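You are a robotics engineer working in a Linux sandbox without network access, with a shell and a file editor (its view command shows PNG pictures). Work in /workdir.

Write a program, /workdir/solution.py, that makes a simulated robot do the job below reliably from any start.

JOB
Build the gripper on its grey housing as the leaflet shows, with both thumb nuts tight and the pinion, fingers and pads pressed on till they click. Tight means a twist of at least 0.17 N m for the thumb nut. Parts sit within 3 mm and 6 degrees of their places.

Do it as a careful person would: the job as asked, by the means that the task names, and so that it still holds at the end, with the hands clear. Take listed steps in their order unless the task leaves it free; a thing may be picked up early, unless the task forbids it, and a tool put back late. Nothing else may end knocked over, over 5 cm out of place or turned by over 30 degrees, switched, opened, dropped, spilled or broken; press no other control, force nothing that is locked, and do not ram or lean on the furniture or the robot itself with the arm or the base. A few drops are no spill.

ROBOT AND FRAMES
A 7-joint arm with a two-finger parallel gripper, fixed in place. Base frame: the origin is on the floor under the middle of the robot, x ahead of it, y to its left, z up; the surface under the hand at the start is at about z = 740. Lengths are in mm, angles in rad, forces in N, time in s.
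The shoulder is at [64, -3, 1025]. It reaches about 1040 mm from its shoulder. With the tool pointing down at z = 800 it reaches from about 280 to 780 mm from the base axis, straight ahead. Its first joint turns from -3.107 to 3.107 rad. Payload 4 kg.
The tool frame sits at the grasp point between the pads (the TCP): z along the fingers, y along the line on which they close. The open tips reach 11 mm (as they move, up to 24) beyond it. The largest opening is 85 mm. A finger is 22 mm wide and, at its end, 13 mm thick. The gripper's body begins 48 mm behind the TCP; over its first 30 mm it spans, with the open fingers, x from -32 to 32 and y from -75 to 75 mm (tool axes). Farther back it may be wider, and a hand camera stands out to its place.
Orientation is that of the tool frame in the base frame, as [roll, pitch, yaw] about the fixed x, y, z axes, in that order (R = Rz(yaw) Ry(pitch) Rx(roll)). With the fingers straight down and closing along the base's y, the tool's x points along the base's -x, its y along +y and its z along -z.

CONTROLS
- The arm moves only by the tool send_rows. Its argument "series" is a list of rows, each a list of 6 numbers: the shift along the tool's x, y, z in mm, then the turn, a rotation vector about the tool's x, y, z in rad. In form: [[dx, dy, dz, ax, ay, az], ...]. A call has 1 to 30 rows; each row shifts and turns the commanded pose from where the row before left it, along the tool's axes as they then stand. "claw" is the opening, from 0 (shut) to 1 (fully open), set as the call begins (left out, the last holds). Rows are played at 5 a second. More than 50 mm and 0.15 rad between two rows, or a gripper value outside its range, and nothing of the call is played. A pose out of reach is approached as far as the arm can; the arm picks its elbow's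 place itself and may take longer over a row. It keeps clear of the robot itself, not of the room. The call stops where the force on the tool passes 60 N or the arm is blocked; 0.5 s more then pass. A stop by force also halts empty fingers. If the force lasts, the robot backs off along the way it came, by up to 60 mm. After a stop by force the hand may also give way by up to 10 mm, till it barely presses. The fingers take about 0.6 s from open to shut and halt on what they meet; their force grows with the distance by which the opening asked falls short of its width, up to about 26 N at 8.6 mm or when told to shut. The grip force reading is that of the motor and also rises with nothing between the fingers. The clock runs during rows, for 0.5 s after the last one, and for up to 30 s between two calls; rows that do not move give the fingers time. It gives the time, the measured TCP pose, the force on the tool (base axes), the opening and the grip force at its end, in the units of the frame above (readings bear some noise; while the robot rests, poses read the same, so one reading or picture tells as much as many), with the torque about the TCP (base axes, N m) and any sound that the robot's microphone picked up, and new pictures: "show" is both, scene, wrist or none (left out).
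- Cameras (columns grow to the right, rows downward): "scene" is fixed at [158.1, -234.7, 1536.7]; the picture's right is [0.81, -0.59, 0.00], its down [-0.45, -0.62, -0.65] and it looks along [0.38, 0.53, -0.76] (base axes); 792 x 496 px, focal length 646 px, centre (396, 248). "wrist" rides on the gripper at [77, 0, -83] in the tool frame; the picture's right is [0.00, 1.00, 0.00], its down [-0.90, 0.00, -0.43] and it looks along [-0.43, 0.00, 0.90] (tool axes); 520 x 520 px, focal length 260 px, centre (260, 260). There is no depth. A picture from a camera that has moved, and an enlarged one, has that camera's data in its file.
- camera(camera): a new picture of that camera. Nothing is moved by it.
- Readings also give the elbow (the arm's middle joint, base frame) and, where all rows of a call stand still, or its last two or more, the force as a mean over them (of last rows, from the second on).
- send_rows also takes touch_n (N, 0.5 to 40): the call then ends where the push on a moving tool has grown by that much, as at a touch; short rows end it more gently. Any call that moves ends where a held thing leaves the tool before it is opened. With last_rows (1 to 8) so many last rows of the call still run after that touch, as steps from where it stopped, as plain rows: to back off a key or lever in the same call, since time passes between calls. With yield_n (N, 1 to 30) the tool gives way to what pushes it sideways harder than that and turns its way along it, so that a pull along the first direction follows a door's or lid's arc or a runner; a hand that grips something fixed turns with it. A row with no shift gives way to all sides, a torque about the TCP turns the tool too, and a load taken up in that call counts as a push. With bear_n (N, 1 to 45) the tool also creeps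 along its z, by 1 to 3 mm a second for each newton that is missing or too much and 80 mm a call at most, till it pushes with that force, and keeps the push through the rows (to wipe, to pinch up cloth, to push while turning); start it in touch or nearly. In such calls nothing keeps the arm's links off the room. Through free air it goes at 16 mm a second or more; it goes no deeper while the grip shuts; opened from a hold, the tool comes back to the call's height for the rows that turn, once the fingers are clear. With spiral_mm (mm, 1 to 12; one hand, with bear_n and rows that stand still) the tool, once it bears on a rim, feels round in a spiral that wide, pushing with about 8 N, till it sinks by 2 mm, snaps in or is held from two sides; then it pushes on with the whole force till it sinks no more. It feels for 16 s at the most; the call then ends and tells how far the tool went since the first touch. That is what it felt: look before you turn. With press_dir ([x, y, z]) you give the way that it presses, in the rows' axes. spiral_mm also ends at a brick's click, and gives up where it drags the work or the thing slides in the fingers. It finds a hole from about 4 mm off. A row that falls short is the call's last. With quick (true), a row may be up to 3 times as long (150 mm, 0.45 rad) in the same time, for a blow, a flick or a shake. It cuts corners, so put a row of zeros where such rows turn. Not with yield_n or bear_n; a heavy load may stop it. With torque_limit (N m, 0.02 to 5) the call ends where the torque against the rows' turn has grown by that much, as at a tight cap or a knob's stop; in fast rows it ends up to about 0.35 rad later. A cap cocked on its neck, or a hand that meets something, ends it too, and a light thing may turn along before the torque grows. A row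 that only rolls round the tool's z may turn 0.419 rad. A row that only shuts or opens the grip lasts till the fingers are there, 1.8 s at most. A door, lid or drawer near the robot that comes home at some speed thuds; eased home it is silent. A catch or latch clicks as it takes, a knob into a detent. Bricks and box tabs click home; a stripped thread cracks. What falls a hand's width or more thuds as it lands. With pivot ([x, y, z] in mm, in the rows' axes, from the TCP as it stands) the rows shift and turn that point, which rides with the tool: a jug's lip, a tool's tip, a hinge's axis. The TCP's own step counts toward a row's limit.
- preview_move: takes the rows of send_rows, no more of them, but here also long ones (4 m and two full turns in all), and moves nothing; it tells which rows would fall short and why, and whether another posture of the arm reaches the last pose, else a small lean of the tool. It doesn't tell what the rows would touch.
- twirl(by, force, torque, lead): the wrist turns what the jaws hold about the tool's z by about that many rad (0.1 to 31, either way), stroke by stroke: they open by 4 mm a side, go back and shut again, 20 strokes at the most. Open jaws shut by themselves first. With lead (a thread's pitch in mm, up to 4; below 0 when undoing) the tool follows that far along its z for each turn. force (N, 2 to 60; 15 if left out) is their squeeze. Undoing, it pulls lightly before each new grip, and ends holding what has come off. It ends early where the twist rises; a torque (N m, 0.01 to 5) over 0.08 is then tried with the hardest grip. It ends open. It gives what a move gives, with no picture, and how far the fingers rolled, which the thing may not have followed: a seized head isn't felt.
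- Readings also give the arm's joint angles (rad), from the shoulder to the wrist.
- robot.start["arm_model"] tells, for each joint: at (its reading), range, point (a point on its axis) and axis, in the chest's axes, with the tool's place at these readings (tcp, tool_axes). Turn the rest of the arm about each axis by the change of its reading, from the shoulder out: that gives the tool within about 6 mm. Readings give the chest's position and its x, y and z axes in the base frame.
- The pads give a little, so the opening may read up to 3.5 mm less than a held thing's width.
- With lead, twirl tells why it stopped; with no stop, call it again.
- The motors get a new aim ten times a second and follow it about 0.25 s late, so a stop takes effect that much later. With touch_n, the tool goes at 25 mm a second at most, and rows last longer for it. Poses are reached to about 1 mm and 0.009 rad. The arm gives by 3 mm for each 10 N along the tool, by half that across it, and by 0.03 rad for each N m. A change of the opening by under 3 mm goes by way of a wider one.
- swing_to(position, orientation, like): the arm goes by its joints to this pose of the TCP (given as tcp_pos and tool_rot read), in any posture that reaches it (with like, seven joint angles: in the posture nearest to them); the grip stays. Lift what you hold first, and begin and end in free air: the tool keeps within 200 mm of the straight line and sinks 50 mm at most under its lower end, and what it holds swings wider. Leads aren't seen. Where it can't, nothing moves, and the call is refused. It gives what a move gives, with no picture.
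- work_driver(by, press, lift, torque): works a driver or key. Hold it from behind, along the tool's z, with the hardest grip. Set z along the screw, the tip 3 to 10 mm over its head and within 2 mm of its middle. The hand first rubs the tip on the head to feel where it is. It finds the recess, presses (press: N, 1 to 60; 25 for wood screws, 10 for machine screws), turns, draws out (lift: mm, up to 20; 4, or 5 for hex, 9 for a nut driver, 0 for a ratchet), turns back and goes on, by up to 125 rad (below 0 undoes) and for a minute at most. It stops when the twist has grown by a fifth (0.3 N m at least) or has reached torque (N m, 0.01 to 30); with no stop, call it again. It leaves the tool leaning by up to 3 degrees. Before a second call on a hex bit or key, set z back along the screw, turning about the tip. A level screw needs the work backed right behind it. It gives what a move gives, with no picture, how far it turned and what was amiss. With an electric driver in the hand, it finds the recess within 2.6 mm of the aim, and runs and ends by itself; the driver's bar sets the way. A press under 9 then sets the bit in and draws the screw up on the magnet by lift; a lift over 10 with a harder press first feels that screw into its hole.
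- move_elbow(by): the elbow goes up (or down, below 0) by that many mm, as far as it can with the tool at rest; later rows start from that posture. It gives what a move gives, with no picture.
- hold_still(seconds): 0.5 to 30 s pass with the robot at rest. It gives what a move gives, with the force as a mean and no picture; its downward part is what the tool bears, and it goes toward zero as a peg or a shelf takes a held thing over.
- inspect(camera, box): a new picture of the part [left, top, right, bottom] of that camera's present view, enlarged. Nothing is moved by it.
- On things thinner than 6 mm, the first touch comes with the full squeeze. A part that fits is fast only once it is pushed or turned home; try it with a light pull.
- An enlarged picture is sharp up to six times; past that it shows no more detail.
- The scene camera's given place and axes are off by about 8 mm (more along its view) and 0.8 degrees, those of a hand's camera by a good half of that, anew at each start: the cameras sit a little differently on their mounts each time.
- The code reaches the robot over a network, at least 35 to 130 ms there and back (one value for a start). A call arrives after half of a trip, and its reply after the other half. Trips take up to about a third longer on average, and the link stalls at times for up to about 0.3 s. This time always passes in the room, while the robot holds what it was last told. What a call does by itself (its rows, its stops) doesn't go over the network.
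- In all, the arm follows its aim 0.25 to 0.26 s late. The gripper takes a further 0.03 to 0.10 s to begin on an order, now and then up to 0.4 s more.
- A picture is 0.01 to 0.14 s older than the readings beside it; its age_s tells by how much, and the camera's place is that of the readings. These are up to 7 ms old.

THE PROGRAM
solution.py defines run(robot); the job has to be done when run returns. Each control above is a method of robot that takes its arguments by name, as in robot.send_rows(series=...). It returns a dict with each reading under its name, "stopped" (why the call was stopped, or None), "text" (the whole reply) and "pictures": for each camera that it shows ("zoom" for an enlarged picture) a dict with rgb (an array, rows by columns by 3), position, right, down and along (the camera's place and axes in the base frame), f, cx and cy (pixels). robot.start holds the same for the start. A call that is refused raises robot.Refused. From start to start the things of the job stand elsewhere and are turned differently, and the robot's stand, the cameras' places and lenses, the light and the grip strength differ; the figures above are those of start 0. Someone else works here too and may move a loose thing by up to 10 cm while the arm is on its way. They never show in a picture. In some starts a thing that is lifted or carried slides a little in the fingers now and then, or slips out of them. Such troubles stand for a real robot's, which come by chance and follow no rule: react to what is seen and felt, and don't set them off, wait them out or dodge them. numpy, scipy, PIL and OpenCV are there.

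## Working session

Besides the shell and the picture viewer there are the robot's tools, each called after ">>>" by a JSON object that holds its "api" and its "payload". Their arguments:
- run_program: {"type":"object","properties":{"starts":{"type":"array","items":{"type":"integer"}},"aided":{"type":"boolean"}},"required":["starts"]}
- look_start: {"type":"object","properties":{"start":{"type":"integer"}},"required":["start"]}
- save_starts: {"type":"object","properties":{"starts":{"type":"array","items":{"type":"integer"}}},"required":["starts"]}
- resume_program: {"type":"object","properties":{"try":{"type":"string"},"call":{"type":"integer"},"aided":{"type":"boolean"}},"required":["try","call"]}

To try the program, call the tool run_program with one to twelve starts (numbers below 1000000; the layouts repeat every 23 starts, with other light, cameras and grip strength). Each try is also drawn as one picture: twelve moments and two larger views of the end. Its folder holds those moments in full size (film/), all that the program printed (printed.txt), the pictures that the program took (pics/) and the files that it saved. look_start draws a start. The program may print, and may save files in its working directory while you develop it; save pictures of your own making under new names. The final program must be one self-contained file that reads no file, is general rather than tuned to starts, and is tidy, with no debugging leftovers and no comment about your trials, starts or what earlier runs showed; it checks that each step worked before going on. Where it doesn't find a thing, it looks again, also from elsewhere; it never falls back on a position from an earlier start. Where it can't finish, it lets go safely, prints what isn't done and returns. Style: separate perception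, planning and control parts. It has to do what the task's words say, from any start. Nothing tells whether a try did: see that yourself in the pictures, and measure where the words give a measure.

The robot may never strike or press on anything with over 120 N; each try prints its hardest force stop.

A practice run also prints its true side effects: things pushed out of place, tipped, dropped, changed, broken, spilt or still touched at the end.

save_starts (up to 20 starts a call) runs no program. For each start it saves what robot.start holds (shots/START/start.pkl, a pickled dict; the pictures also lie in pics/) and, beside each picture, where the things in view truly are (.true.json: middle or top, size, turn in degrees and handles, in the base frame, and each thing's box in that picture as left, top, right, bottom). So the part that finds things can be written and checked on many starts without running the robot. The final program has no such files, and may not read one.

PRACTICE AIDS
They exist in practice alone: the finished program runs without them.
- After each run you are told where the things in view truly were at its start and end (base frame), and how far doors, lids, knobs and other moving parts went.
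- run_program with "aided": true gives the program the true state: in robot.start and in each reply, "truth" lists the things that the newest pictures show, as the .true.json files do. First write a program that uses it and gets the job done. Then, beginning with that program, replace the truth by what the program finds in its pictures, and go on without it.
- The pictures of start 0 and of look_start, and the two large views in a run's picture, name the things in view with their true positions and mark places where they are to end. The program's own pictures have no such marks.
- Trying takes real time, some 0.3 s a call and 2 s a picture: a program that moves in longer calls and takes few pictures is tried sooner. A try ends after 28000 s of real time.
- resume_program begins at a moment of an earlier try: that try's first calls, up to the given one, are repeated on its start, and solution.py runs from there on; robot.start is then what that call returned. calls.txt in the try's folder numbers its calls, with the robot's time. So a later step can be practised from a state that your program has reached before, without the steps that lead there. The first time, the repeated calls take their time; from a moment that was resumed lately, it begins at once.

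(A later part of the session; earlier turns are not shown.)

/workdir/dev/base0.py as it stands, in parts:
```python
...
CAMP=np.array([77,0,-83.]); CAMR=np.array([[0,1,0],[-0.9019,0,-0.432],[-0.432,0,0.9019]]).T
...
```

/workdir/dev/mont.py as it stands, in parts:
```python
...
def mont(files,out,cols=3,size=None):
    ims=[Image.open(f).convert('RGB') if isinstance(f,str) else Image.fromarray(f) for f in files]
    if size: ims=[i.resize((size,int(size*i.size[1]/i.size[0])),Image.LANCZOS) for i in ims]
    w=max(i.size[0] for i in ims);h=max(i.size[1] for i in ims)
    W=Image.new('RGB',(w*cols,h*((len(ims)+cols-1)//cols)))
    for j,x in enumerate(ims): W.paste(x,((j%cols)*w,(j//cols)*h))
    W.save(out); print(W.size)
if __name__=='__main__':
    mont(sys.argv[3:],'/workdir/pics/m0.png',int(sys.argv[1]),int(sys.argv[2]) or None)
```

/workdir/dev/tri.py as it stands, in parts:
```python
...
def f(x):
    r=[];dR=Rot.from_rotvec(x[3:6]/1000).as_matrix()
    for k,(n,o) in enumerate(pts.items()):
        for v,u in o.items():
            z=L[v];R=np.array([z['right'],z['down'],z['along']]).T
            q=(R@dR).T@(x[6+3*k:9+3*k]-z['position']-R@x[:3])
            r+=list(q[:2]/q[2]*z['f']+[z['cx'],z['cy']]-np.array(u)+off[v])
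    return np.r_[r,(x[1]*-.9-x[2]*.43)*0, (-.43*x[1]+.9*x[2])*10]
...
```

View /workdir/pics/m0.png

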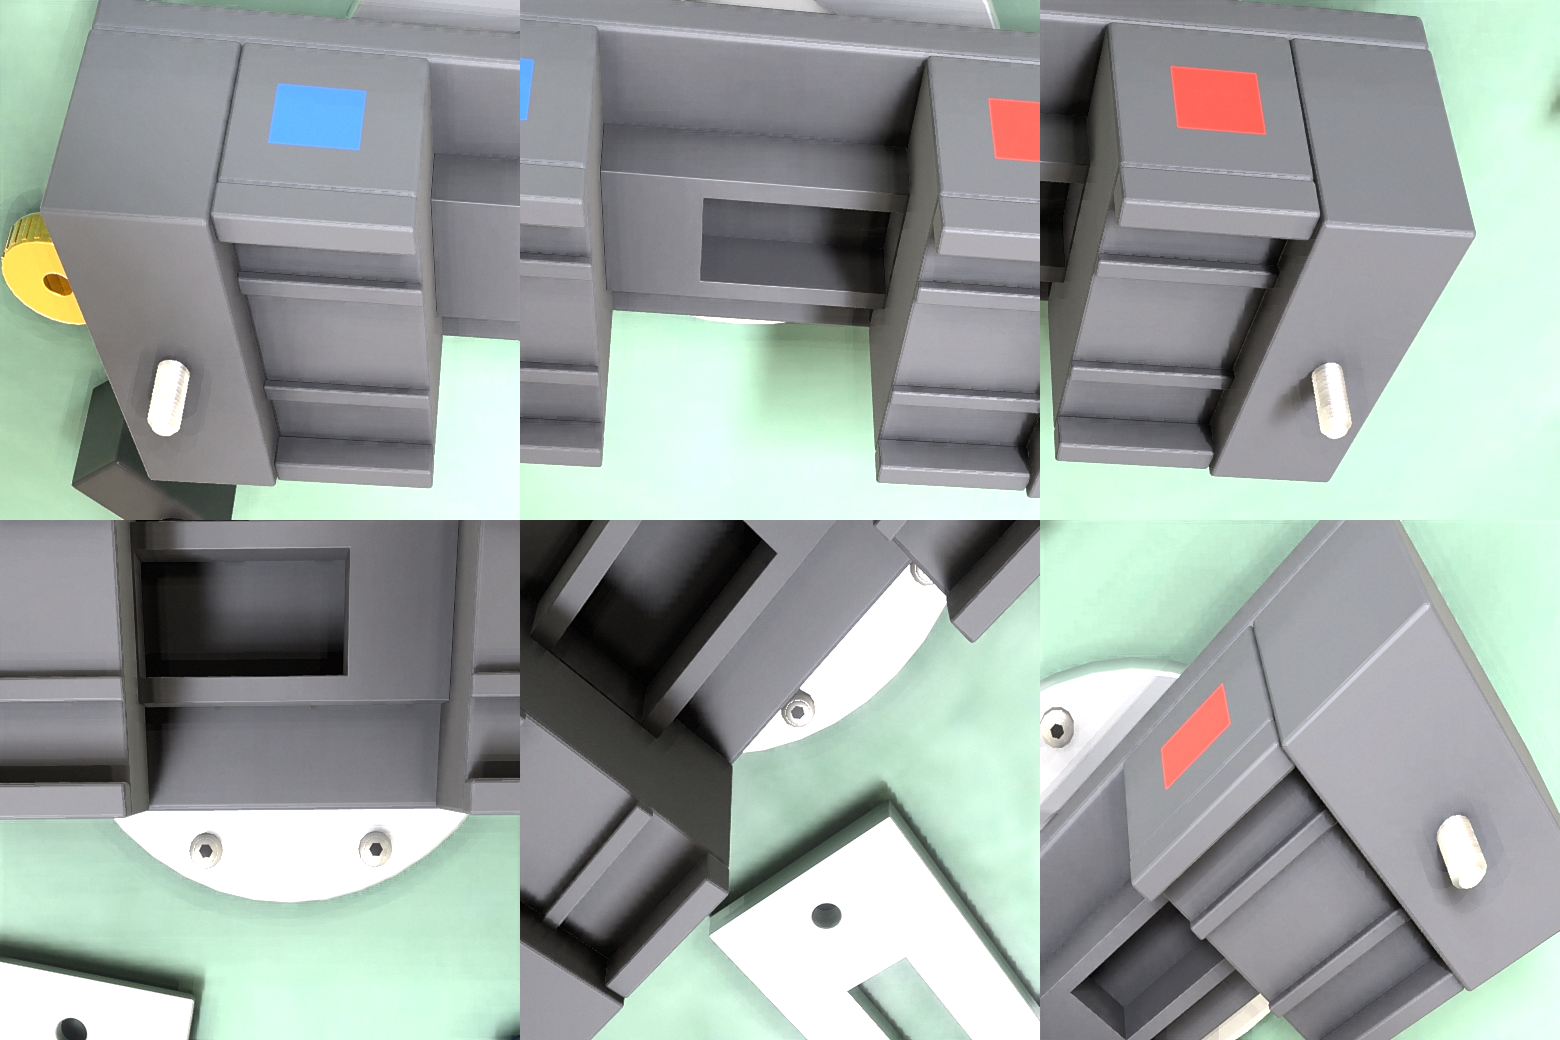

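```bash
mkdir -p /workdir/src; cd /workdir; cat > src/10_geometry.py <<'E'
import itertools
import time

import cv2
import numpy as np
from scipy.optimize import least_squares
from scipy.spatial.transform import Rotation

# ----------------------------------------------------------------------------
# Geometry: poses are 4x4 matrices, lengths in mm, angles in rad
# ----------------------------------------------------------------------------

X, Y, Z = np.eye(3)


def pose(p=(0, 0, 0), R=None):
    T = np.eye(4)
    T[:3, 3] = p
    if R is not None:
        T[:3, :3] = R
    return T


def turn(vector):
    return Rotation.from_rotvec(vector).as_matrix()


def turn_vector(R):
    return Rotation.from_matrix(R[:3, :3]).as_rotvec()


def flat_pose(x, y, z, yaw=0.0):
    return pose((x, y, z), turn(Z * yaw))


def twist(v):
    """The pose of a shift v[:3] and a rotation vector v[3:]."""
    return pose(v[:3], turn(v[3:6]))


def inverse(T):
    return pose(-T[:3, :3].T @ T[:3, 3], T[:3, :3].T)


def apply(T, points):
    return np.asarray(points, float) @ T[:3, :3].T + T[:3, 3]


def shifted(T, d):
    return pose(T[:3, 3] + d, T[:3, :3])


def yaw_of(T):
    return np.arctan2(T[1, 0], T[0, 0])


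def wrap(angle, period=2 * np.pi):
    return (angle + period / 2) % period - period / 2


def unit(v):
    return v / np.maximum(np.linalg.norm(v, axis=-1, keepdims=True), 1e-12)


def angle_between(a, b):
    return np.arccos(np.clip(unit(a) @ unit(b), -1, 1))


class Solid:
    """A convex prism: an anticlockwise outline drawn out from z0 to z1, with eased edges."""

    def __init__(self, outline, z0, z1, bevel=0.0, frame=None, colour=None):
        self.outline, self.z = np.array(outline, float), (z0, z1)
        self.bevel, self.colour = bevel, colour
        self.frame = np.eye(4) if frame is None else frame
        side = unit(np.roll(self.outline, -1, 0) - self.outline)
        self.sides = np.c_[side[:, 1], -side[:, 0], np.zeros(len(side))]
        normals = np.vstack([self.sides, Z, -Z])
        offsets = np.r_[(self.sides[:, :2] * self.outline).sum(1), z1, -z0]
        self.normals = normals @ self.frame[:3, :3].T
        self.offsets = offsets + self.normals @ self.frame[:3, 3]
        self.corners = apply(self.frame, [(*c, z) for z in self.z for c in self.outline])

    def edges(self, eye, step):
        """Points on the edges, with the edge's direction and the normals of its two faces."""
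        out = []
        for i, a in enumerate(self.outline):
            b, n = self.outline[(i + 1) % len(self.outline)], self.sides[i]
            out += [line((*a, self.z[1]), (*b, self.z[1]), step, n, Z),
                    line((*a, self.z[0]), (*b, self.z[0]), step, n, -Z),
                    line((*a, self.z[0]), (*a, self.z[1]), step, n, self.sides[i - 1])]
        return np.vstack(out)

    def hit(self, eye, rays):
        """Where the rays enter the solid (inf if they miss it), and the normal there."""
        slope = rays @ self.normals.T
        room = self.offsets - self.normals @ eye
        t = room / np.where(np.abs(slope) < 1e-9, 1e-9, slope)
        entry = np.where(slope <= -1e-9, t, -np.inf)
        near, far = entry.max(1), np.where(slope > -1e-9, t, np.inf).min(1)
        return np.where((near < far) & (near > 0), near, np.inf), self.normals[entry.argmax(1)]


class Cylinder(Solid):
    def __init__(self, x, y, radius, z0, z1, bevel=0.0, frame=None, colour=None):
        a = np.linspace(0, 2 * np.pi, 24, endpoint=False)
        outline = np.c_[x + radius * np.cos(a), y + radius * np.sin(a)]
        super().__init__(outline, z0, z1, bevel, frame, colour)
        self.centre, self.radius = np.array([x, y, 0.0]), radius

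    def edges(self, eye, step):
        out = [ring(*self.centre[:2], self.z[1], self.radius, step, Z),
               ring(*self.centre[:2], self.z[0], self.radius, step, -Z)]
        d = (apply(inverse(self.frame), eye) - self.centre)[:2]
        if np.hypot(*d) > 1.5 * self.radius:
            for sign in (1, -1):
                a = np.arctan2(d[1], d[0]) + sign * np.arccos(self.radius / np.hypot(*d))
                n = np.array([np.cos(a), np.sin(a), 0])
                foot = self.centre + self.radius * n
                out.append(line(foot + Z * self.z[0], foot + Z * self.z[1], step, n, n))
        return np.vstack(out)


def box(x0, x1, y0, y1, z0, z1, bevel=0.0, colour=None):
    (x0, x1), (y0, y1) = sorted((x0, x1)), sorted((y0, y1))
    return Solid([(x0, y0), (x1, y0), (x1, y1), (x0, y1)], z0, z1, bevel, colour=colour)


def line(a, b, step, n1=Z, n2=Z):
    a, b = np.array(a, float), np.array(b, float)
    count = max(1, int(np.linalg.norm(b - a) / step))
    points = a + (np.arange(count)[:, None] + 0.5) / count * (b - a)
    return np.hstack([points, np.tile(np.r_[unit(b - a), n1, n2], (count, 1))])


def ring(x, y, z, radius, step, face=Z):
    a = np.linspace(0, 2 * np.pi, max(12, int(6.3 * radius / step)), endpoint=False)
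    n = np.c_[np.cos(a), np.sin(a), 0 * a]
    return np.hstack([n * radius + (x, y, z), np.cross(Z, n), n, np.tile(face, (len(a), 1))])


def cast(solids, eye, rays):
    """Distance to the first solid along each ray, its normal there and its index."""
    depth, normal = np.full(len(rays), np.inf), np.zeros((len(rays), 3))
    which = np.full(len(rays), -1)
    for i, solid in enumerate(solids):
        t, n = solid.hit(eye, rays)
        nearer = t < depth - 1e-3
        depth[nearer], normal[nearer], which[nearer] = t[nearer], n[nearer], i
    return depth, normal, which


class Shape:
    """A part's model: solids, and marks (rims of holes, borders of labels) on their faces."""

    def __init__(self, solids, marks=(), step=1.5, hidden=()):
        self.solids, self.step = list(solids), step
        self.marks, self.hidden = list(marks), list(hidden)
        self.corners = np.vstack([s.corners for s in self.solids + self.hidden])
        self.low, self.high = self.corners.min(0), self.corners.max(0)
        self.middle = (self.low + self.high) / 2

    def edges(self, eye):
        """All edge points, sharp and as the eye sees the eased edge, with their directions."""
        parts = []
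        for s in self.solids:
            e = s.edges(eye, self.step).reshape(-1, 4, 3) @ s.frame[:3, :3].T
            e[:, 0] += s.frame[:3, 3]
            parts.append(np.c_[e.reshape(-1, 12), np.full(len(e), s.bevel), np.zeros(len(e))])
        parts += [np.c_[m, np.zeros(len(m)), np.ones(len(m))] for m in self.marks]
        e = np.vstack(parts)
        sharp, along, n1, n2, bevel = e[:, :3], e[:, 3:6], e[:, 6:9], e[:, 9:12], e[:, 12:13]
        ray = unit(sharp - eye)
        across = unit(np.cross(along, ray))
        across *= np.where(((n1 + n2) * across).sum(1) < 0, -1, 1)[:, None]
        crease = ((n1 * ray).sum(1) < -0.1) & ((n2 * ray).sum(1) < -0.1)
        inner = sharp - bevel * (n1 + n2) / (1 + (n1 * n2).sum(1, keepdims=True))
        eased = inner + bevel * np.where(crease[:, None], unit(n1 + n2), across)
        return sharp, eased, along, across, e[:, 13] > 0

    def visible(self, eye, sharp, across, is_mark):
        """Which edge points show as a step in the picture, and which of them as the outline."""
        solids = self.solids + self.hidden
        dist = np.linalg.norm(sharp - eye, axis=1)
        d1, n1, w1 = cast(solids, eye, unit(sharp + 0.25 * across - eye))
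        d2, n2, w2 = cast(solids, eye, unit(sharp - 0.25 * across - eye))
        d1, d2 = np.minimum(d1, 1e6), np.minimum(d2, 1e6)
        here = np.abs(np.minimum(d1, d2) - dist) < 1.5
        differs = ((n1 * n2).sum(1) < 0.8) | (np.abs(d1 - d2) > 2.0)
        return here & (differs | is_mark), np.maximum(d1, d2) >= 1e6
E
cat > src/20_view.py <<'E'


# ----------------------------------------------------------------------------
# Perception: pictures, and the fit of a model's edges to them
# ----------------------------------------------------------------------------

class View:
    """A picture with its camera; `mount` corrects the camera's stated place."""

    def __init__(self, picture, mount=None):
        self.rgb = np.asarray(picture["rgb"])
        axes = np.array([picture["right"], picture["down"], picture["along"]], float).T
        self.stated = pose(picture["position"], Rotation.from_matrix(axes).as_matrix())
        self.camera = self.stated if mount is None else self.stated @ mount
        self.f = float(picture["f"])
        self.centre = np.array([picture["cx"], picture["cy"]], float) - 0.5
        self.size = np.array(self.rgb.shape[1::-1])
        self.tone = cv2.GaussianBlur(np.sqrt(self.rgb.astype(np.float32) + 8) * 16, (0, 0), 0.9)

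    @property
    def eye(self):
        return self.camera[:3, 3]

    def project(self, points, camera=None):
        q = apply(inverse(self.camera if camera is None else camera), points)
        return q[..., :2] / np.maximum(q[..., 2:], 1.0) * self.f + self.centre

    def rays(self, pixels):
        q = (np.asarray(pixels, float) - self.centre) / self.f
        return unit(np.concatenate([q, np.ones_like(q[..., :1])], -1) @ self.camera[:3, :3].T)

    def on_level(self, pixels, z):
        rays = self.rays(pixels)
        return self.eye + rays * ((z - self.eye[2]) / np.minimum(rays[..., 2:], -1e-3))

    def inside(self, pixels, margin=0):
        return ((pixels >= margin) & (pixels <= self.size - 1 - margin)).all(-1)

    def sample(self, image, pixels):
        p = pixels.astype(np.float32)
        return cv2.remap(image, p[..., 0], p[..., 1], cv2.INTER_LINEAR,
                         borderMode=cv2.BORDER_REPLICATE)


class EdgeScan:
    """The picture's contrast across each visible edge of a model at a supposed pose."""

    def __init__(self, view, shape, T, reach, screens=()):
        self.view = view
        eye = apply(inverse(T), view.eye)
        sharp, eased, along, across, is_mark = shape.edges(eye)
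        keep, outline = shape.visible(eye, sharp, across, is_mark)
        world = apply(T, eased)
        for solids, frame in screens:
            local_eye, local = apply(inverse(frame), view.eye), apply(inverse(frame), world)
            depth = cast(solids, local_eye, unit(local - local_eye))[0]
            keep &= depth > np.linalg.norm(local - local_eye, axis=1) - 1.0
        pixels = view.project(world)
        tangent = view.project(apply(T, eased + 0.1 * along)) - pixels
        self.scale = view.f / np.linalg.norm(apply(T, shape.middle) - view.eye)
        keep &= view.inside(pixels, 3) & (np.linalg.norm(tangent, axis=1) > 0.03 * self.scale)
        self.index, self.points, self.pixels = np.flatnonzero(keep), eased[keep], pixels[keep]
        self.outline = outline[keep]
        tangent = unit(tangent[keep])
        self.normal = np.c_[tangent[:, 1], -tangent[:, 0]]
        self.half = int(np.ceil(reach * self.scale)) + 2
        self.strength = np.zeros((len(self.points), 2 * self.half + 1), np.float32)
        if len(self.points):
            self._measure(tangent)

    def _measure(self, tangent):
        steps = np.arange(-self.half - 1, self.half + 2)[None, :, None]
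        grid = self.pixels[:, None] + steps * self.normal[:, None]
        spread = np.clip(0.4 * self.scale, 1.0, 3.0)
        rows = [self.view.sample(self.view.tone, grid + k * spread * tangent[:, None])
                for k in (-1, 0, 1)]
        profile = sum(rows) / 3
        across = np.linalg.norm(profile[:, 2:] - profile[:, :-2], axis=2) / 2
        lengthwise = np.linalg.norm(rows[2] - rows[0], axis=2)[:, 1:-1] / (2 * spread)
        self.strength = np.maximum(across - lengthwise, 0)

    def offsets(self, T, camera=None):
        """How far each edge point moves across its edge (pixels) with the model at T."""
        moved = self.view.project(apply(T, self.points), camera) - self.pixels
        return (moved * self.normal).sum(1)

    def score(self, offsets, blur):
        """The mean edge evidence for each row of offsets."""
        evidence = self.strength / (self.strength + 4)
        evidence = cv2.GaussianBlur(evidence, (0, 1), max(0.5, blur * self.scale))
        columns = np.clip(np.rint(offsets).astype(int) + self.half, 0, 2 * self.half)
        return evidence[np.arange(len(self.points)), columns].mean(-1)

    def match(self, expected, width):
        """For each point, the offset of the best edge near the expected one, and its weight."""
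        s = self.strength
        left, mid, right = s[:, :-2], s[:, 1:-1], s[:, 2:]
        place = np.arange(1, s.shape[1] - 1) - self.half \
            + 0.5 * (left - right) / np.minimum(left - 2 * mid + right, -1e-6)
        sigma = max(1.0, width * self.scale)
        worth = mid * ((mid >= left) & (mid > right) & (mid > 1.2))
        worth = worth * np.exp(-0.5 * np.minimum(((place - expected[:, None]) / sigma) ** 2, 99))
        rows, best = np.arange(len(s)), worth.argmax(1)
        found = worth[rows, best] > 0.2
        weight = np.where(found, mid[rows, best] / (mid[rows, best] + 4), 0)
        return np.where(found, place[rows, best], expected), weight
E
cat > dev/dims.py <<'E'
import pickle,sys,json
exec(open('/workdir/src/10_geometry.py').read());exec(open('/workdir/src/20_view.py').read())
SIDE=pose(R=np.array([[0,0,1],[1,0,0],[0,1,0.]]))
def housing(d):
    s=[box(-d['L'],d['L'],-d['W'],d['W'],d['zb0'],d['zb1'],d['bev']),Cylinder(0,0,d['fr'],0,d['fz'],.5)]
    m=[]
    for k in(1,-1):
        s+=[box(k*d['e'],k*d['L'],-d['W'],d['W'],d['zb1'],d['zt'],d['bev']),box(k*d['g'],k*d['e'],-d['W'],d['W'],d['zb1'],d['zf'],d['bev']),Cylinder(k*d['sx'],0,d['sr'],d['zt'],d['sz'],.9)]
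        for j in(1,-1):
            s+=[box(k*d['g'],k*d['e'],j*d['wi'],j*d['W'],d['zf'],d['zw'],.5),box(k*d['g'],k*d['e'],j*d['r0'],j*d['r1'],d['zf'],d['zr'],.3)]
        c=[(k*d['mx']+a*d['mh'],-d['W']-.1,d['mz']+b*d['mh']) for a,b in((1,1),(1,-1),(-1,-1),(-1,1))]
        m+=[line(c[i-1],c[i],2) for i in range(4)]
        s+=[box(-d['g'],d['g'],k*d['py'],k*d['po'],d['zb1'],d['zp'])]
    s+=[box(d['px1'],d['g'],-d['py'],d['py'],d['zb1'],d['zp']),box(-d['g']-3,d['px0'],-d['py'],d['py'],d['zb1'],d['zp'])]
    return Shape(s,m,2.03)
def servo(d): return Shape([box(-d['l'],d['l'],-d['w'],d['w'],0,d['h'],.8),Cylinder(d['x'],0,d['br'],d['h'],d['bz'],.3),Cylinder(d['x'],0,d['sr'],d['bz'],d['sz'],1.2)],step=1.03)
def cover(d):
    c=[(a*d['sl'],b*d['sw'],d['h']) for a,b in((1,1),(1,-1),(-1,-1),(-1,1))]
    return Shape([box(-d['l'],d['l'],-d['w'],d['w'],0,d['h'],.2)],[line(c[i-1],c[i],2.03) for i in range(4)]+[ring(k*d['hx'],0,d['h'],d['hr'],2.03) for k in(1,-1)],2.03)
def rack(d):
    s=[box(-d['p'],d['p'],-d['q'],d['q'],0,d['pz'],.8),box(d['x0'],d['x1'],d['y0'],d['y1'],0,d['h'],.4),box(-d['bx'],d['bx'],d['y1'],-d['q'],d['bz0'],d['bz'],.4)]
    for i in range(11):
        x=d['t0']+i*d['pitch'];s.append(Solid([(x-d['tb'],d['y1']),(x+d['tb'],d['y1']),(x+d['tt'],d['ty']),(x-d['tt'],d['ty'])],0,d['h']))
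    return Shape(s,step=1.03)
def pinion(d):
    s=[Cylinder(0,0,d['hr'],d['h'],d['hz'],.4),Cylinder(0,0,d['rr'],0,d['h'])]
    for i in range(14): s.append(Solid([(d['rr']-.3,-d['w0']),(14,-d['w1']),(d['R'],-d['w2']),(d['R'],d['w2']),(14,d['w1']),(d['rr']-.3,d['w0'])],0,d['h'],frame=flat_pose(0,0,0,i*np.pi/7)))
    return Shape(s,[ring(0,0,d['hz'],d['b'],1.03)],1.03)
def finger(d): return Shape([box(-d['a'],d['a'],-d['b'],d['b'],0,d['h'],.8),box(-d['t'],d['t'],-d['w'],d['w'],d['h'],d['H'],.8),Cylinder(0,d['cz'],d['cr'],-d['ct'],d['ct'],.2,SIDE)],step=1.03)
def pad(d): return Shape([box(-d['a'],d['a'],-d['b'],d['b'],0,d['h'],.8)],step=1.03)
def nut(d): return Shape([Cylinder(0,0,d['r'],0,d['h'],.5)],[ring(0,0,d['h'],d['b'],1.03)],1.03)
def draw(v,shape,T,gain=1.3):
    e=EdgeScan(v,shape,T,1);im=np.clip(v.rgb*gain,0,255).astype(np.uint8).copy()
    o,w=e.match(np.zeros(len(e.points)),.4)
    for p,a,b in zip(e.pixels,o,w): cv2.circle(im,tuple(np.rint(p*16).astype(int).tolist()),14,(255,255,0) if b>0 and abs(a)<.4*e.scale else (255,0,255),-1,cv2.LINE_AA,4)
    return im
E
cat > dev/fitdims.py <<'E'
exec(open('/workdir/dev/dims.py').read())
from scipy.optimize import least_squares
import os
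L=pickle.load(open('/workdir/dev/survey0.pkl','rb'));V=[View(z) for z in L]
def tp(i,dx=0,dy=0):
    t=L[i]['truth'];y=np.radians(t['yaw']);return [t['centre'][0]+dx*np.cos(y)-dy*np.sin(y),t['centre'][1]+dx*np.sin(y)+dy*np.cos(y),y]
rk=dict(p=7,q=7,pz=34,x0=-7,x1=93,y0=-29,y1=-17,h=10,bx=7,bz0=0.,bz=10,t0=22,pitch=6.283,tb=2.2,tt=.5,ty=-12.5)
O=dict(
housing=[housing,dict(L=94,W=34.5,zb0=20,zb1=28,bev=.8,fr=50,fz=6,e=66,zt=74.5,g=31,zf=64,sx=80,sr=3,sz=89.5,wi=29,zw=72,r0=13,r1=16,zr=66,mx=50,mh=8,mz=45,py=10.4,po=15,zp=40,px1=10.4,px0=-30.4),[572.4,222.4,-1.56],list(range(28))],
servo=[servo,dict(l=20,w=10,h=36,x=10,br=7,bz=40,sr=3,sz=49),tp(28),[28,29,30]],
cover=[cover,dict(l=94,w=29,h=8,sl=56,sw=10,hx=80,hr=3.6),tp(31),[31,32,33]],
rack=[rack,dict(rk),tp(34,-43,11),[34,35,36]],rack2=[rack,dict(rk),tp(37,-43,11),[37,38,39]],
pinion=[pinion,dict(hr=7,h=8,hz=18,rr=11.5,w0=1.5,w1=1.2,w2=.5,R=16,b=3),tp(40),[40,41]],
fr=[finger,dict(a=11,b=11,h=22,t=3,w=9,H=86,cz=48,cr=17,ct=3),tp(42),[42,43,44]],
fb=[finger,dict(a=11,b=11,h=22,t=3,w=11,H=86,cz=48,cr=17,ct=3),tp(52),[52,53,54]],
pk=[pad,dict(a=8,b=13.5,h=24),tp(45),[45,46,47]],py=[pad,dict(a=8,b=15.5,h=24),tp(55),[55,56,57]],
n1=[nut,dict(r=12,h=14,b=3),tp(48),[48,49,50,51]],n2=[nut,dict(r=12,h=14,b=3),tp(58),[58,59,60,61]])
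cal=np.array([-.86,.98,.47,-8.2,1.7,-6.9,0,0,0])
if os.path.exists('/workdir/dev/dimstate.pkl'):
    cal,S=pickle.load(open('/workdir/dev/dimstate.pkl','rb'))
    for k in S: O[k][1].update(S[k][0]);O[k][2]=S[k][1]
def cam(v,c):
    C=v.stated@twist(np.r_[c[:3],c[3:6]/1000]);C[:3,:3]=turn(c[6:9]/1000)@C[:3,:3];return C
def PT(p): return flat_pose(p[0],p[1],740,p[2])
def iterate(width,freecal=True):
    global cal
    A=[];names=[]
    for v in V: v.camera=cam(v,cal)
    Hcc=np.diag([1e-3]*6+[.5]*3);gc=-Hcc@cal*np.r_[[0]*6,1,1,1];blocks={}
    for k,(fn,d,p,vs) in O.items():
        p=np.array(p,float);sh=fn(d);keys=list(d)
        shs=[fn({**d,q:d[q]+1e-5}) for q in keys]
        Js=[];rs=[];ws=[]
        for i in vs:
            v=V[i];T=PT(p);e=EdgeScan(v,sh,T,3*width)
            if len(e.points)<5: continue
            o,w=e.match(np.zeros(len(e.points)),width);eye=apply(inverse(T),v.eye)
            J=[e.offsets(T,cam(v,cal+1e-4*np.eye(9)[j]))/1e-4 for j in range(9)]
            J+=[e.offsets(PT(p+1e-5*np.eye(3)[j]))/1e-5 for j in range(3)]
            n0=len(sh.edges(eye)[1])
            for s2 in shs:
                P=s2.edges(eye)[1]
                if len(P)!=n0: J.append(0*o);continue
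                J.append(((v.project(apply(T,P[e.index]))-e.pixels)*e.normal).sum(1)/1e-5)
            Js.append(np.array(J).T/e.scale);rs.append(o/e.scale);ws.append(w)
        J=np.vstack(Js);r=np.concatenate(rs);w=np.concatenate(ws);w=w/(1+(r/(.5*width))**2)
        H=J.T@(J*w[:,None]);g=J.T@(w*r);Hb=H[9:,9:]+np.eye(len(g)-9)*.5
        Hcc+=H[:9,:9]-H[:9,9:]@np.linalg.solve(Hb,H[9:,:9]);gc+=g[:9]-H[:9,9:]@np.linalg.solve(Hb,g[9:])
        blocks[k]=(Hb,H[9:,:9],g[9:],np.median(np.abs(r[w>0])),(w>0).mean())
    dc=np.linalg.solve(Hcc,gc)*freecal;cal=cal+dc
    for k,(Hb,Hbc,g,m,fr) in blocks.items():
        dx=np.linalg.solve(Hb,g-Hbc@dc);O[k][2]=np.array(O[k][2])+dx[:3]
        for q,x in zip(O[k][1],dx[3:]): O[k][1][q]+=x
    print(width,cal.round(2),' '.join(f'{k}:{b[3]:.2f}/{b[4]:.2f}' for k,b in blocks.items()),flush=True)
if __name__=='__main__':
    for w in eval(sys.argv[1]): iterate(w)
    pickle.dump((cal,{k:(o[1],o[2]) for k,o in O.items()}),open('/workdir/dev/dimstate.pkl','wb'))
    for k,o in O.items(): print(k,np.round(o[2],2),' '.join(f'{q}={x:.2f}' for q,x in o[1].items()))
    from mont import mont
    for v in V: v.camera=cam(v,cal)
    own={i:k for k,o in O.items() for i in o[3]}
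    mont([draw(V[i],O[own[i]][0](O[own[i]][1]),PT(O[own[i]][2])) for i in eval(sys.argv[2])],'/workdir/pics/m0.png',3)
E
cd dev; time python3 fitdims.py "[2,2,2,1.5,1.5,1,1]" "[0,16,18,29,32,34,36,41,43]"
```

```text
2 [ -0.73   3.64  -7.18 -11.77  -3.1    1.39   0.27  -0.48  -0.38] housing:1.05/0.95 servo:1.35/0.97 cover:1.98/0.96 rack:0.96/0.84 rack2:1.07/0.88 pinion:1.45/0.92 fr:1.79/0.96 fb:1.36/0.96 pk:1.52/0.96 py:0.64/0.95 n1:1.63/0.99 n2:1.69/0.88
2 [ -1.22   6.5  -12.21  -9.9   -3.39   6.32   0.44   0.57  -0.62] housing:0.65/0.97 servo:0.76/0.99 cover:0.72/0.99 rack:0.71/0.85 rack2:0.62/0.89 pinion:1.01/0.95 fr:0.40/0.99 fb:0.37/0.98 pk:0.30/0.99 py:0.25/0.99 n1:0.63/1.00 n2:0.50/0.87
2 [ -1.52   7.7  -13.44  -7.52  -2.27   6.59   0.74   0.85  -0.7 ] housing:0.47/0.97 servo:0.33/1.00 cover:0.21/1.00 rack:0.61/0.86 rack2:0.37/0.90 pinion:0.48/0.98 fr:0.12/0.99 fb:0.14/1.00 pk:0.19/0.99 py:0.20/0.99 n1:0.31/1.00 n2:0.21/0.86
1.5 [ -1.57   7.76 -13.15  -6.71  -1.87   6.35   0.63   1.32  -0.67] housing:0.35/0.97 servo:0.18/1.00 cover:0.13/1.00 rack:0.45/0.83 rack2:0.28/0.92 pinion:0.22/0.99 fr:0.13/0.99 fb:0.11/0.99 pk:0.14/1.00 py:0.25/0.99 n1:0.23/1.00 n2:0.18/0.86
1.5 [ -1.55   7.67 -12.8   -6.39  -1.93   6.34   0.47   1.56  -0.67] housing:0.30/0.97 servo:0.15/1.00 cover:0.12/1.00 rack:0.34/0.83 rack2:0.23/0.92 pinion:0.15/0.99 fr:0.13/0.99 fb:0.11/0.99 pk:0.12/1.00 py:0.24/0.99 n1:0.20/1.00 n2:0.18/0.86
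1 [ -1.46   7.49 -12.47  -6.42  -2.19   6.21   0.29   1.82  -0.64] housing:0.27/0.96 servo:0.14/1.00 cover:0.12/1.00 rack:0.30/0.80 rack2:0.20/0.91 pinion:0.14/0.98 fr:0.12/0.99 fb:0.10/1.00 pk:0.11/1.00 py:0.22/1.00 n1:0.18/1.00 n2:0.16/0.85
1 [ -1.42   7.37 -12.23  -6.45  -2.34   6.17   0.18   1.93  -0.63] housing:0.25/0.96 servo:0.12/1.00 cover:0.11/1.00 rack:0.26/0.80 rack2:0.20/0.91 pinion:0.13/0.98 fr:0.11/0.99 fb:0.09/0.99 pk:0.10/1.00 py:0.20/1.00 n1:0.16/1.00 n2:0.15/0.85
housing [572.47 221.9   -1.57] L=96.13 W=35.57 zb0=17.38 zb1=24.59 bev=-1.61 fr=56.88 fz=4.42 e=68.89 zt=72.70 g=31.83 zf=67.56 sx=82.65 sr=2.03 sz=93.87 wi=29.60 zw=72.81 r0=12.57 r1=16.73 zr=66.81 mx=51.09 mh=8.27 mz=45.59 py=10.71 po=15.35 zp=39.62 px1=10.82 px0=-31.61
servo [6.7023e+02 1.0628e+02 6.2000e-01] l=20.19 w=9.97 h=36.59 x=10.25 br=6.90 bz=41.65 sr=3.05 sz=49.74
cover [ 4.0753e+02  2.9274e+02 -2.0000e-01] l=95.76 w=29.49 h=8.39 sl=57.19 sw=9.79 hx=81.51 hr=3.88
rack [532.86 366.3    1.61] p=2.24 q=7.25 pz=35.06 x0=-7.00 x1=97.56 y0=-28.65 y1=-16.72 h=10.06 bx=2.59 bz0=-0.49 bz=9.95 t0=21.16 pitch=6.59 tb=2.35 tt=1.30 ty=-11.96
rack2 [483.7  143.19  -2.61] p=8.34 q=7.59 pz=34.46 x0=-10.17 x1=91.57 y0=-28.70 y1=-16.88 h=10.12 bx=8.47 bz0=0.13 bz=10.63 t0=21.46 pitch=6.44 tb=1.86 tt=0.74 ty=-12.00
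pinion [6.5531e+02 4.4072e+02 1.2000e-01] hr=8.27 h=7.71 hz=18.93 rr=11.69 w0=1.37 w1=1.39 w2=0.18 R=16.40 b=3.38
fr [417.21 555.2   -2.39] a=11.27 b=12.67 h=19.18 t=3.00 w=9.06 H=87.09 cz=46.40 cr=17.29 ct=2.98
fb [518.67  36.44   0.94] a=11.21 b=12.71 h=18.74 t=3.08 w=11.22 H=87.02 cz=46.62 cr=17.22 ct=3.02
pk [478.9  477.94  -1.5 ] a=8.28 b=13.69 h=24.61
py [575.48 -98.13   2.81] a=8.37 b=15.99 h=24.16
n1 [ 6.5537e+02 -4.7900e+00 -1.7000e-01] r=12.73 h=14.48 b=3.29
n2 [6.0983e+02 9.6240e+01 7.0000e-02] r=12.80 h=14.68 b=3.32
(1560, 1560)
real	0m51.807s
user	0m53.474s
sys	0m0.440s
```

View /workdir/pics/m0.png

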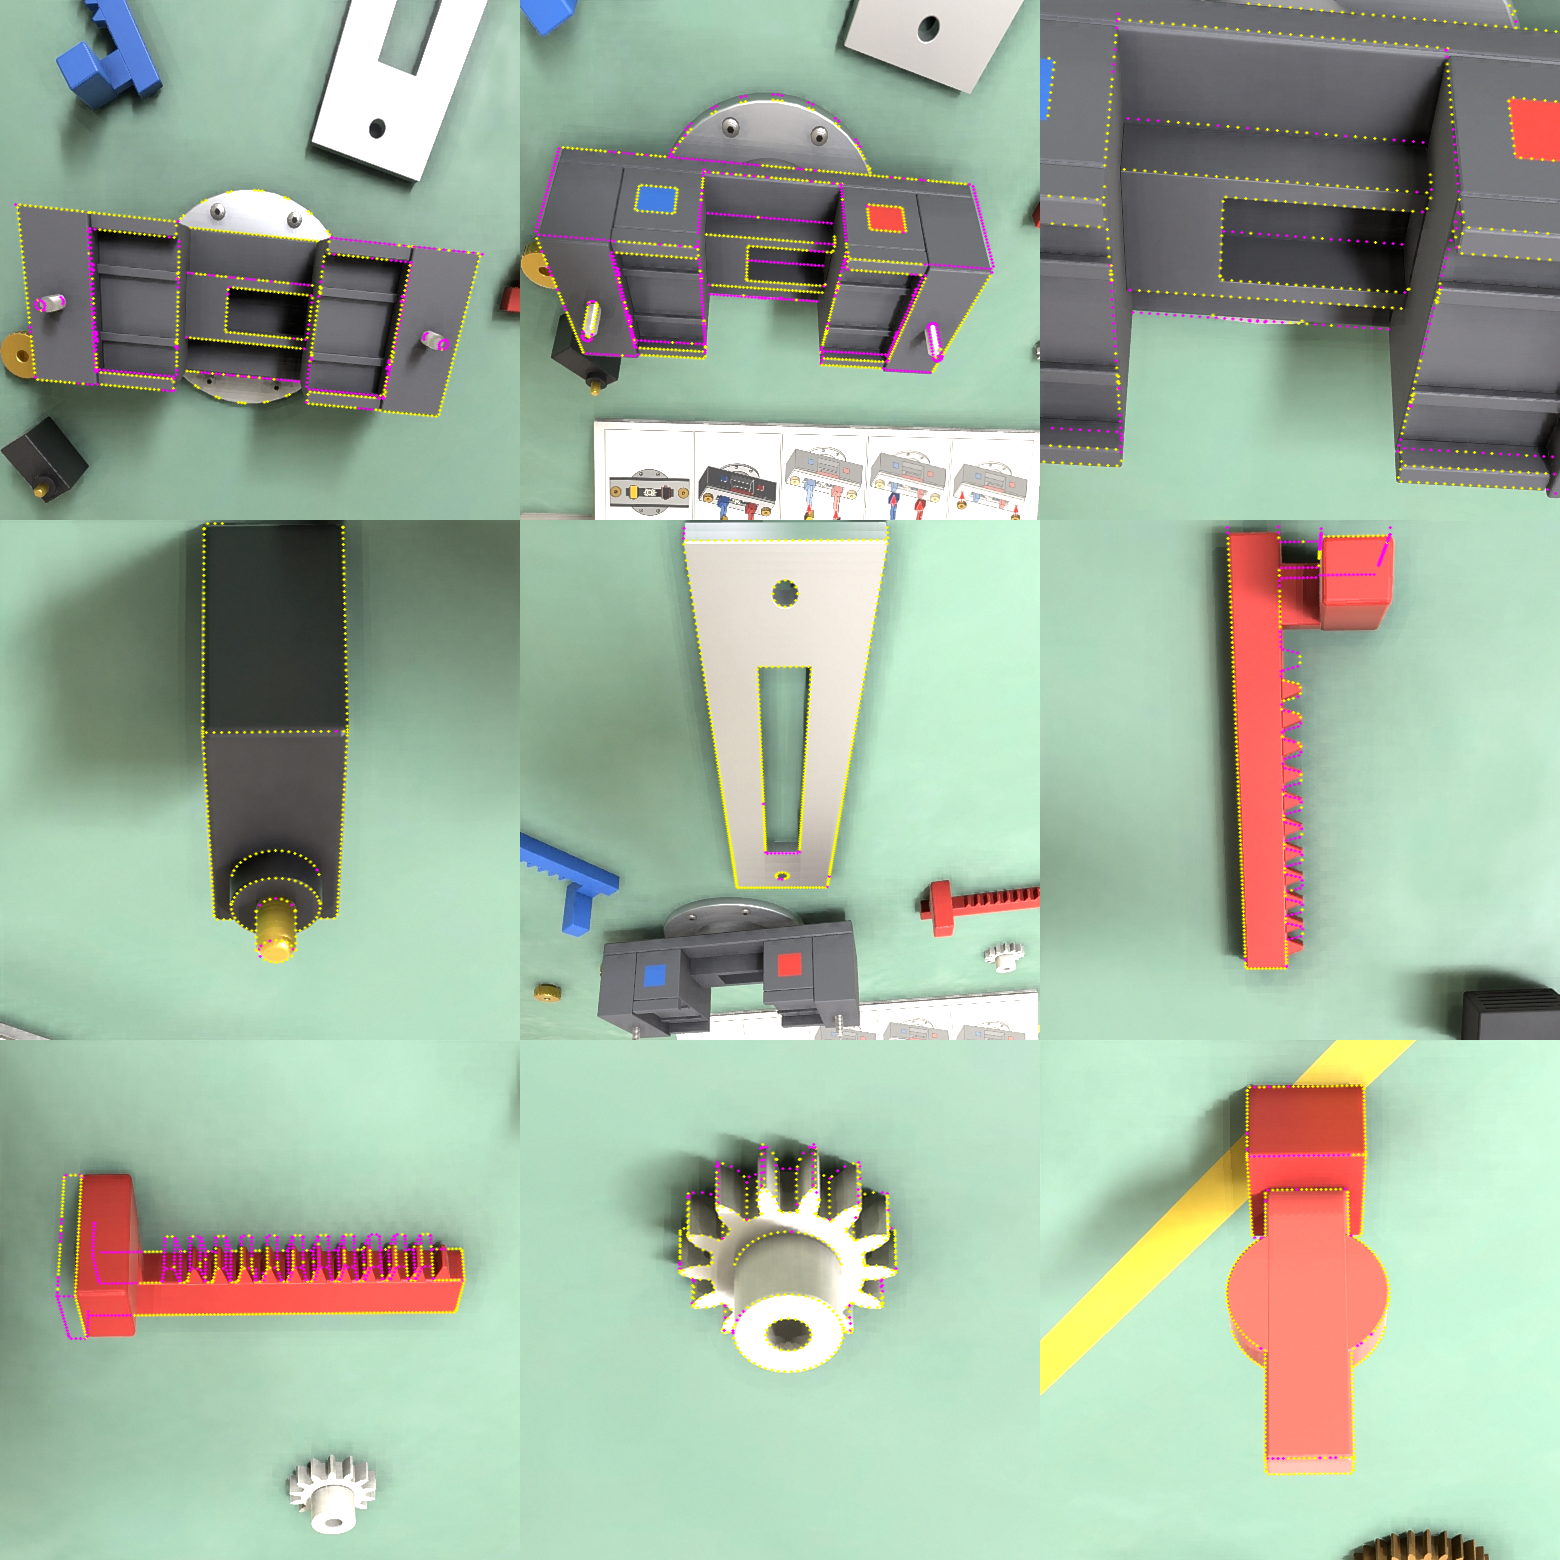

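```bash
cd /workdir/dev; rm dimstate.pkl; python3 - <<'E'
s=open('fitdims.py').read()
s=s.replace("V=[View(z) for z in L]","""V=[View(z) for z in L]
from base0 import CAMP,CAMR
CAMR=Rotation.from_matrix(CAMR).as_matrix()
for v,z in zip(V,L): v.stated=pose(z['tcp'],z['R'])@pose(CAMP,CAMR)
FIX=dict(housing=['bev'],cover=['l','w'],fr=['H'],fb=['H'],rack=['bz0'],rack2=['bz0'])""")
s=s.replace("rk=dict(p=7,q=7,pz=34,x0=-7,x1=93,y0=-29,y1=-17,h=10,bx=7,bz0=0.,bz=10,t0=22,pitch=6.283,tb=2.2,tt=.5,ty=-12.5)","rk=dict(p=7,q=7,pz=34,x0=-10,x1=90,y0=-28.5,y1=-16.5,h=10,bx=7,bz0=0.,bz=10,t0=22,pitch=6.283,tb=2.2,tt=.5,ty=-12)")
s=s.replace("-43,11","-40,11").replace("h=22,t=3","h=18.5,t=3").replace("b=11,","b=12.5,").replace("cz=48","cz=46")
s=s.replace("dict(L=94,W=34.5,zb0=20,zb1=28,bev=.8,fr=50,fz=6,e=66,zt=74.5,g=31,zf=64,sx=80,sr=3,sz=89.5,wi=29,zw=72,r0=13,r1=16,zr=66,mx=50,mh=8,mz=45,py=10.4,po=15,zp=40,px1=10.4,px0=-30.4),[572.4,222.4,-1.56]","dict(L=94,W=35,zb0=16,zb1=24,bev=.8,fr=56,fz=5,e=66,zt=74.5,g=31.5,zf=63,sx=80,sr=3,sz=92,wi=29,zw=72,r0=12.5,r1=16.3,zr=66,mx=50,mh=8,mz=45.5,py=10.5,po=15,zp=40,px1=10.5,px0=-30.5),[572.2,220.2,-1.568]")
s=s.replace("cal=np.array([-.86,.98,.47,-8.2,1.7,-6.9,0,0,0])","cal=np.array([-1.4,5.3,-8,-6.4,-2.3,6.2,0,0,0])").replace("[.5]*3","[1e4]*3")
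s=s.replace("Hb=H[9:,9:]+np.eye(len(g)-9)*.5","Hb=H[9:,9:]+np.diag([.5]*3+[1e7 if q in FIX.get(k,[]) else .5 for q in keys])")
s=s.replace("print(k,np.round(o[2],2)","print(k,np.round(o[2],3).tolist()")
open('fitdims.py','w').write(s)
E
time python3 fitdims.py "[1.5,1.5,1,1,.7,.7,.5,.5,.4,.4]" "[17,10,27,34,36,38]"
```

```text
1.5 [-1.36  5.65 -8.23 -4.56 -2.8   7.03  0.   -0.   -0.  ] housing:0.41/0.98 servo:0.48/0.99 cover:0.52/1.00 rack:0.26/0.90 rack2:0.71/0.94 pinion:0.34/0.99 fr:0.34/0.99 fb:0.47/0.99 pk:0.28/0.99 py:0.29/0.99 n1:0.55/1.00 n2:0.60/0.85
1.5 [-1.32  5.62 -8.14 -4.15 -3.03  7.22  0.   -0.   -0.  ] housing:0.21/0.99 servo:0.17/1.00 cover:0.17/1.00 rack:0.16/0.92 rack2:0.34/0.94 pinion:0.15/1.00 fr:0.10/1.00 fb:0.10/0.99 pk:0.14/0.99 py:0.17/0.99 n1:0.24/1.00 n2:0.24/0.86
1 [-1.24  5.58 -8.18 -4.25 -3.39  7.32  0.   -0.   -0.  ] housing:0.19/0.99 servo:0.14/1.00 cover:0.14/1.00 rack:0.14/0.90 rack2:0.24/0.94 pinion:0.12/0.99 fr:0.10/0.99 fb:0.10/0.99 pk:0.16/0.99 py:0.13/0.99 n1:0.16/1.00 n2:0.21/0.85
1 [-1.2   5.56 -8.23 -4.33 -3.56  7.33  0.   -0.   -0.  ] housing:0.18/0.99 servo:0.12/1.00 cover:0.13/1.00 rack:0.13/0.90 rack2:0.23/0.94 pinion:0.10/0.99 fr:0.10/0.99 fb:0.12/0.99 pk:0.15/0.99 py:0.13/0.99 n1:0.16/1.00 n2:0.23/0.85
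0.7 [-1.16  5.56 -8.28 -4.38 -3.7   7.3   0.   -0.   -0.  ] housing:0.17/0.98 servo:0.11/1.00 cover:0.14/1.00 rack:0.12/0.89 rack2:0.22/0.93 pinion:0.09/0.99 fr:0.09/0.99 fb:0.13/0.99 pk:0.14/0.99 py:0.12/0.99 n1:0.15/1.00 n2:0.23/0.85
0.7 [-1.15  5.57 -8.32 -4.41 -3.71  7.24  0.   -0.   -0.  ] housing:0.17/0.98 servo:0.10/1.00 cover:0.14/1.00 rack:0.11/0.89 rack2:0.22/0.94 pinion:0.08/0.99 fr:0.09/0.99 fb:0.13/0.99 pk:0.14/0.99 py:0.11/0.99 n1:0.15/1.00 n2:0.23/0.85
0.5 [-1.13  5.59 -8.35 -4.35 -3.77  7.2   0.   -0.   -0.  ] housing:0.16/0.97 servo:0.09/0.99 cover:0.14/1.00 rack:0.11/0.88 rack2:0.20/0.93 pinion:0.07/0.99 fr:0.09/0.99 fb:0.13/0.99 pk:0.14/0.99 py:0.10/0.99 n1:0.14/1.00 n2:0.21/0.84
0.5 [-1.12  5.61 -8.37 -4.31 -3.81  7.17  0.   -0.   -0.  ] housing:0.16/0.97 servo:0.08/1.00 cover:0.13/1.00 rack:0.09/0.88 rack2:0.20/0.93 pinion:0.06/0.99 fr:0.09/0.99 fb:0.13/0.99 pk:0.13/0.99 py:0.10/0.99 n1:0.14/1.00 n2:0.21/0.84
0.4 [-1.11  5.64 -8.41 -4.26 -3.84  7.15  0.   -0.   -0.  ] housing:0.16/0.97 servo:0.08/1.00 cover:0.13/1.00 rack:0.08/0.86 rack2:0.19/0.92 pinion:0.05/0.98 fr:0.09/0.99 fb:0.13/0.98 pk:0.14/0.99 py:0.10/0.99 n1:0.14/1.00 n2:0.20/0.84
0.4 [-1.11  5.65 -8.44 -4.24 -3.87  7.15  0.   -0.   -0.  ] housing:0.16/0.97 servo:0.07/1.00 cover:0.13/1.00 rack:0.07/0.86 rack2:0.19/0.92 pinion:0.05/0.98 fr:0.08/0.99 fb:0.13/0.98 pk:0.14/0.99 py:0.09/0.99 n1:0.13/1.00 n2:0.20/0.84
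housing [571.91, 220.074, -1.572] L=94.13 W=35.04 zb0=16.40 zb1=25.24 bev=0.80 fr=55.90 fz=5.14 e=66.10 zt=74.35 g=31.20 zf=63.72 sx=80.11 sr=2.92 sz=89.13 wi=29.06 zw=72.20 r0=12.23 r1=15.87 zr=66.06 mx=50.18 mh=8.12 mz=45.61 py=10.50 po=15.08 zp=39.66 px1=10.63 px0=-31.04
servo [670.501, 104.661, 0.62] l=19.84 w=9.83 h=35.73 x=9.99 br=6.94 bz=40.75 sr=2.94 sz=48.66
cover [407.417, 291.032, -0.202] l=94.00 w=29.00 h=7.74 sl=56.25 sw=9.58 hx=80.18 hr=3.82
rack [532.45, 371.401, 1.604] p=7.95 q=7.40 pz=33.10 x0=-10.46 x1=89.84 y0=-28.27 y1=-16.25 h=9.42 bx=6.15 bz0=-0.00 bz=11.21 t0=20.92 pitch=6.31 tb=2.20 tt=0.52 ty=-11.80
rack2 [481.256, 139.991, -2.616] p=6.07 q=7.61 pz=33.69 x0=-12.24 x1=87.97 y0=-28.24 y1=-16.37 h=9.67 bx=6.46 bz0=0.00 bz=10.30 t0=19.11 pitch=6.31 tb=1.93 tt=0.56 ty=-11.63
pinion [655.223, 439.028, 0.113] hr=8.13 h=7.12 hz=18.18 rr=11.60 w0=1.33 w1=1.34 w2=0.45 R=16.04 b=3.33
fr [417.142, 553.325, -2.394] a=11.03 b=12.44 h=19.21 t=2.93 w=8.93 H=86.00 cz=45.70 cr=17.00 ct=2.93
fb [518.446, 34.925, 0.93] a=11.08 b=12.59 h=18.27 t=3.00 w=11.07 H=86.00 cz=45.73 cr=17.00 ct=2.97
pk [479.062, 476.109, -1.512] a=8.17 b=13.55 h=23.66
py [575.425, -100.066, 2.793] a=8.28 b=15.65 h=23.66
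n1 [655.261, -6.518, -0.175] r=12.52 h=13.79 b=3.23
n2 [609.799, 94.404, 0.07] r=12.57 h=14.31 b=3.22
(1560, 1040)
real	1m12.158s
user	1m14.815s
sys	0m0.396s
```

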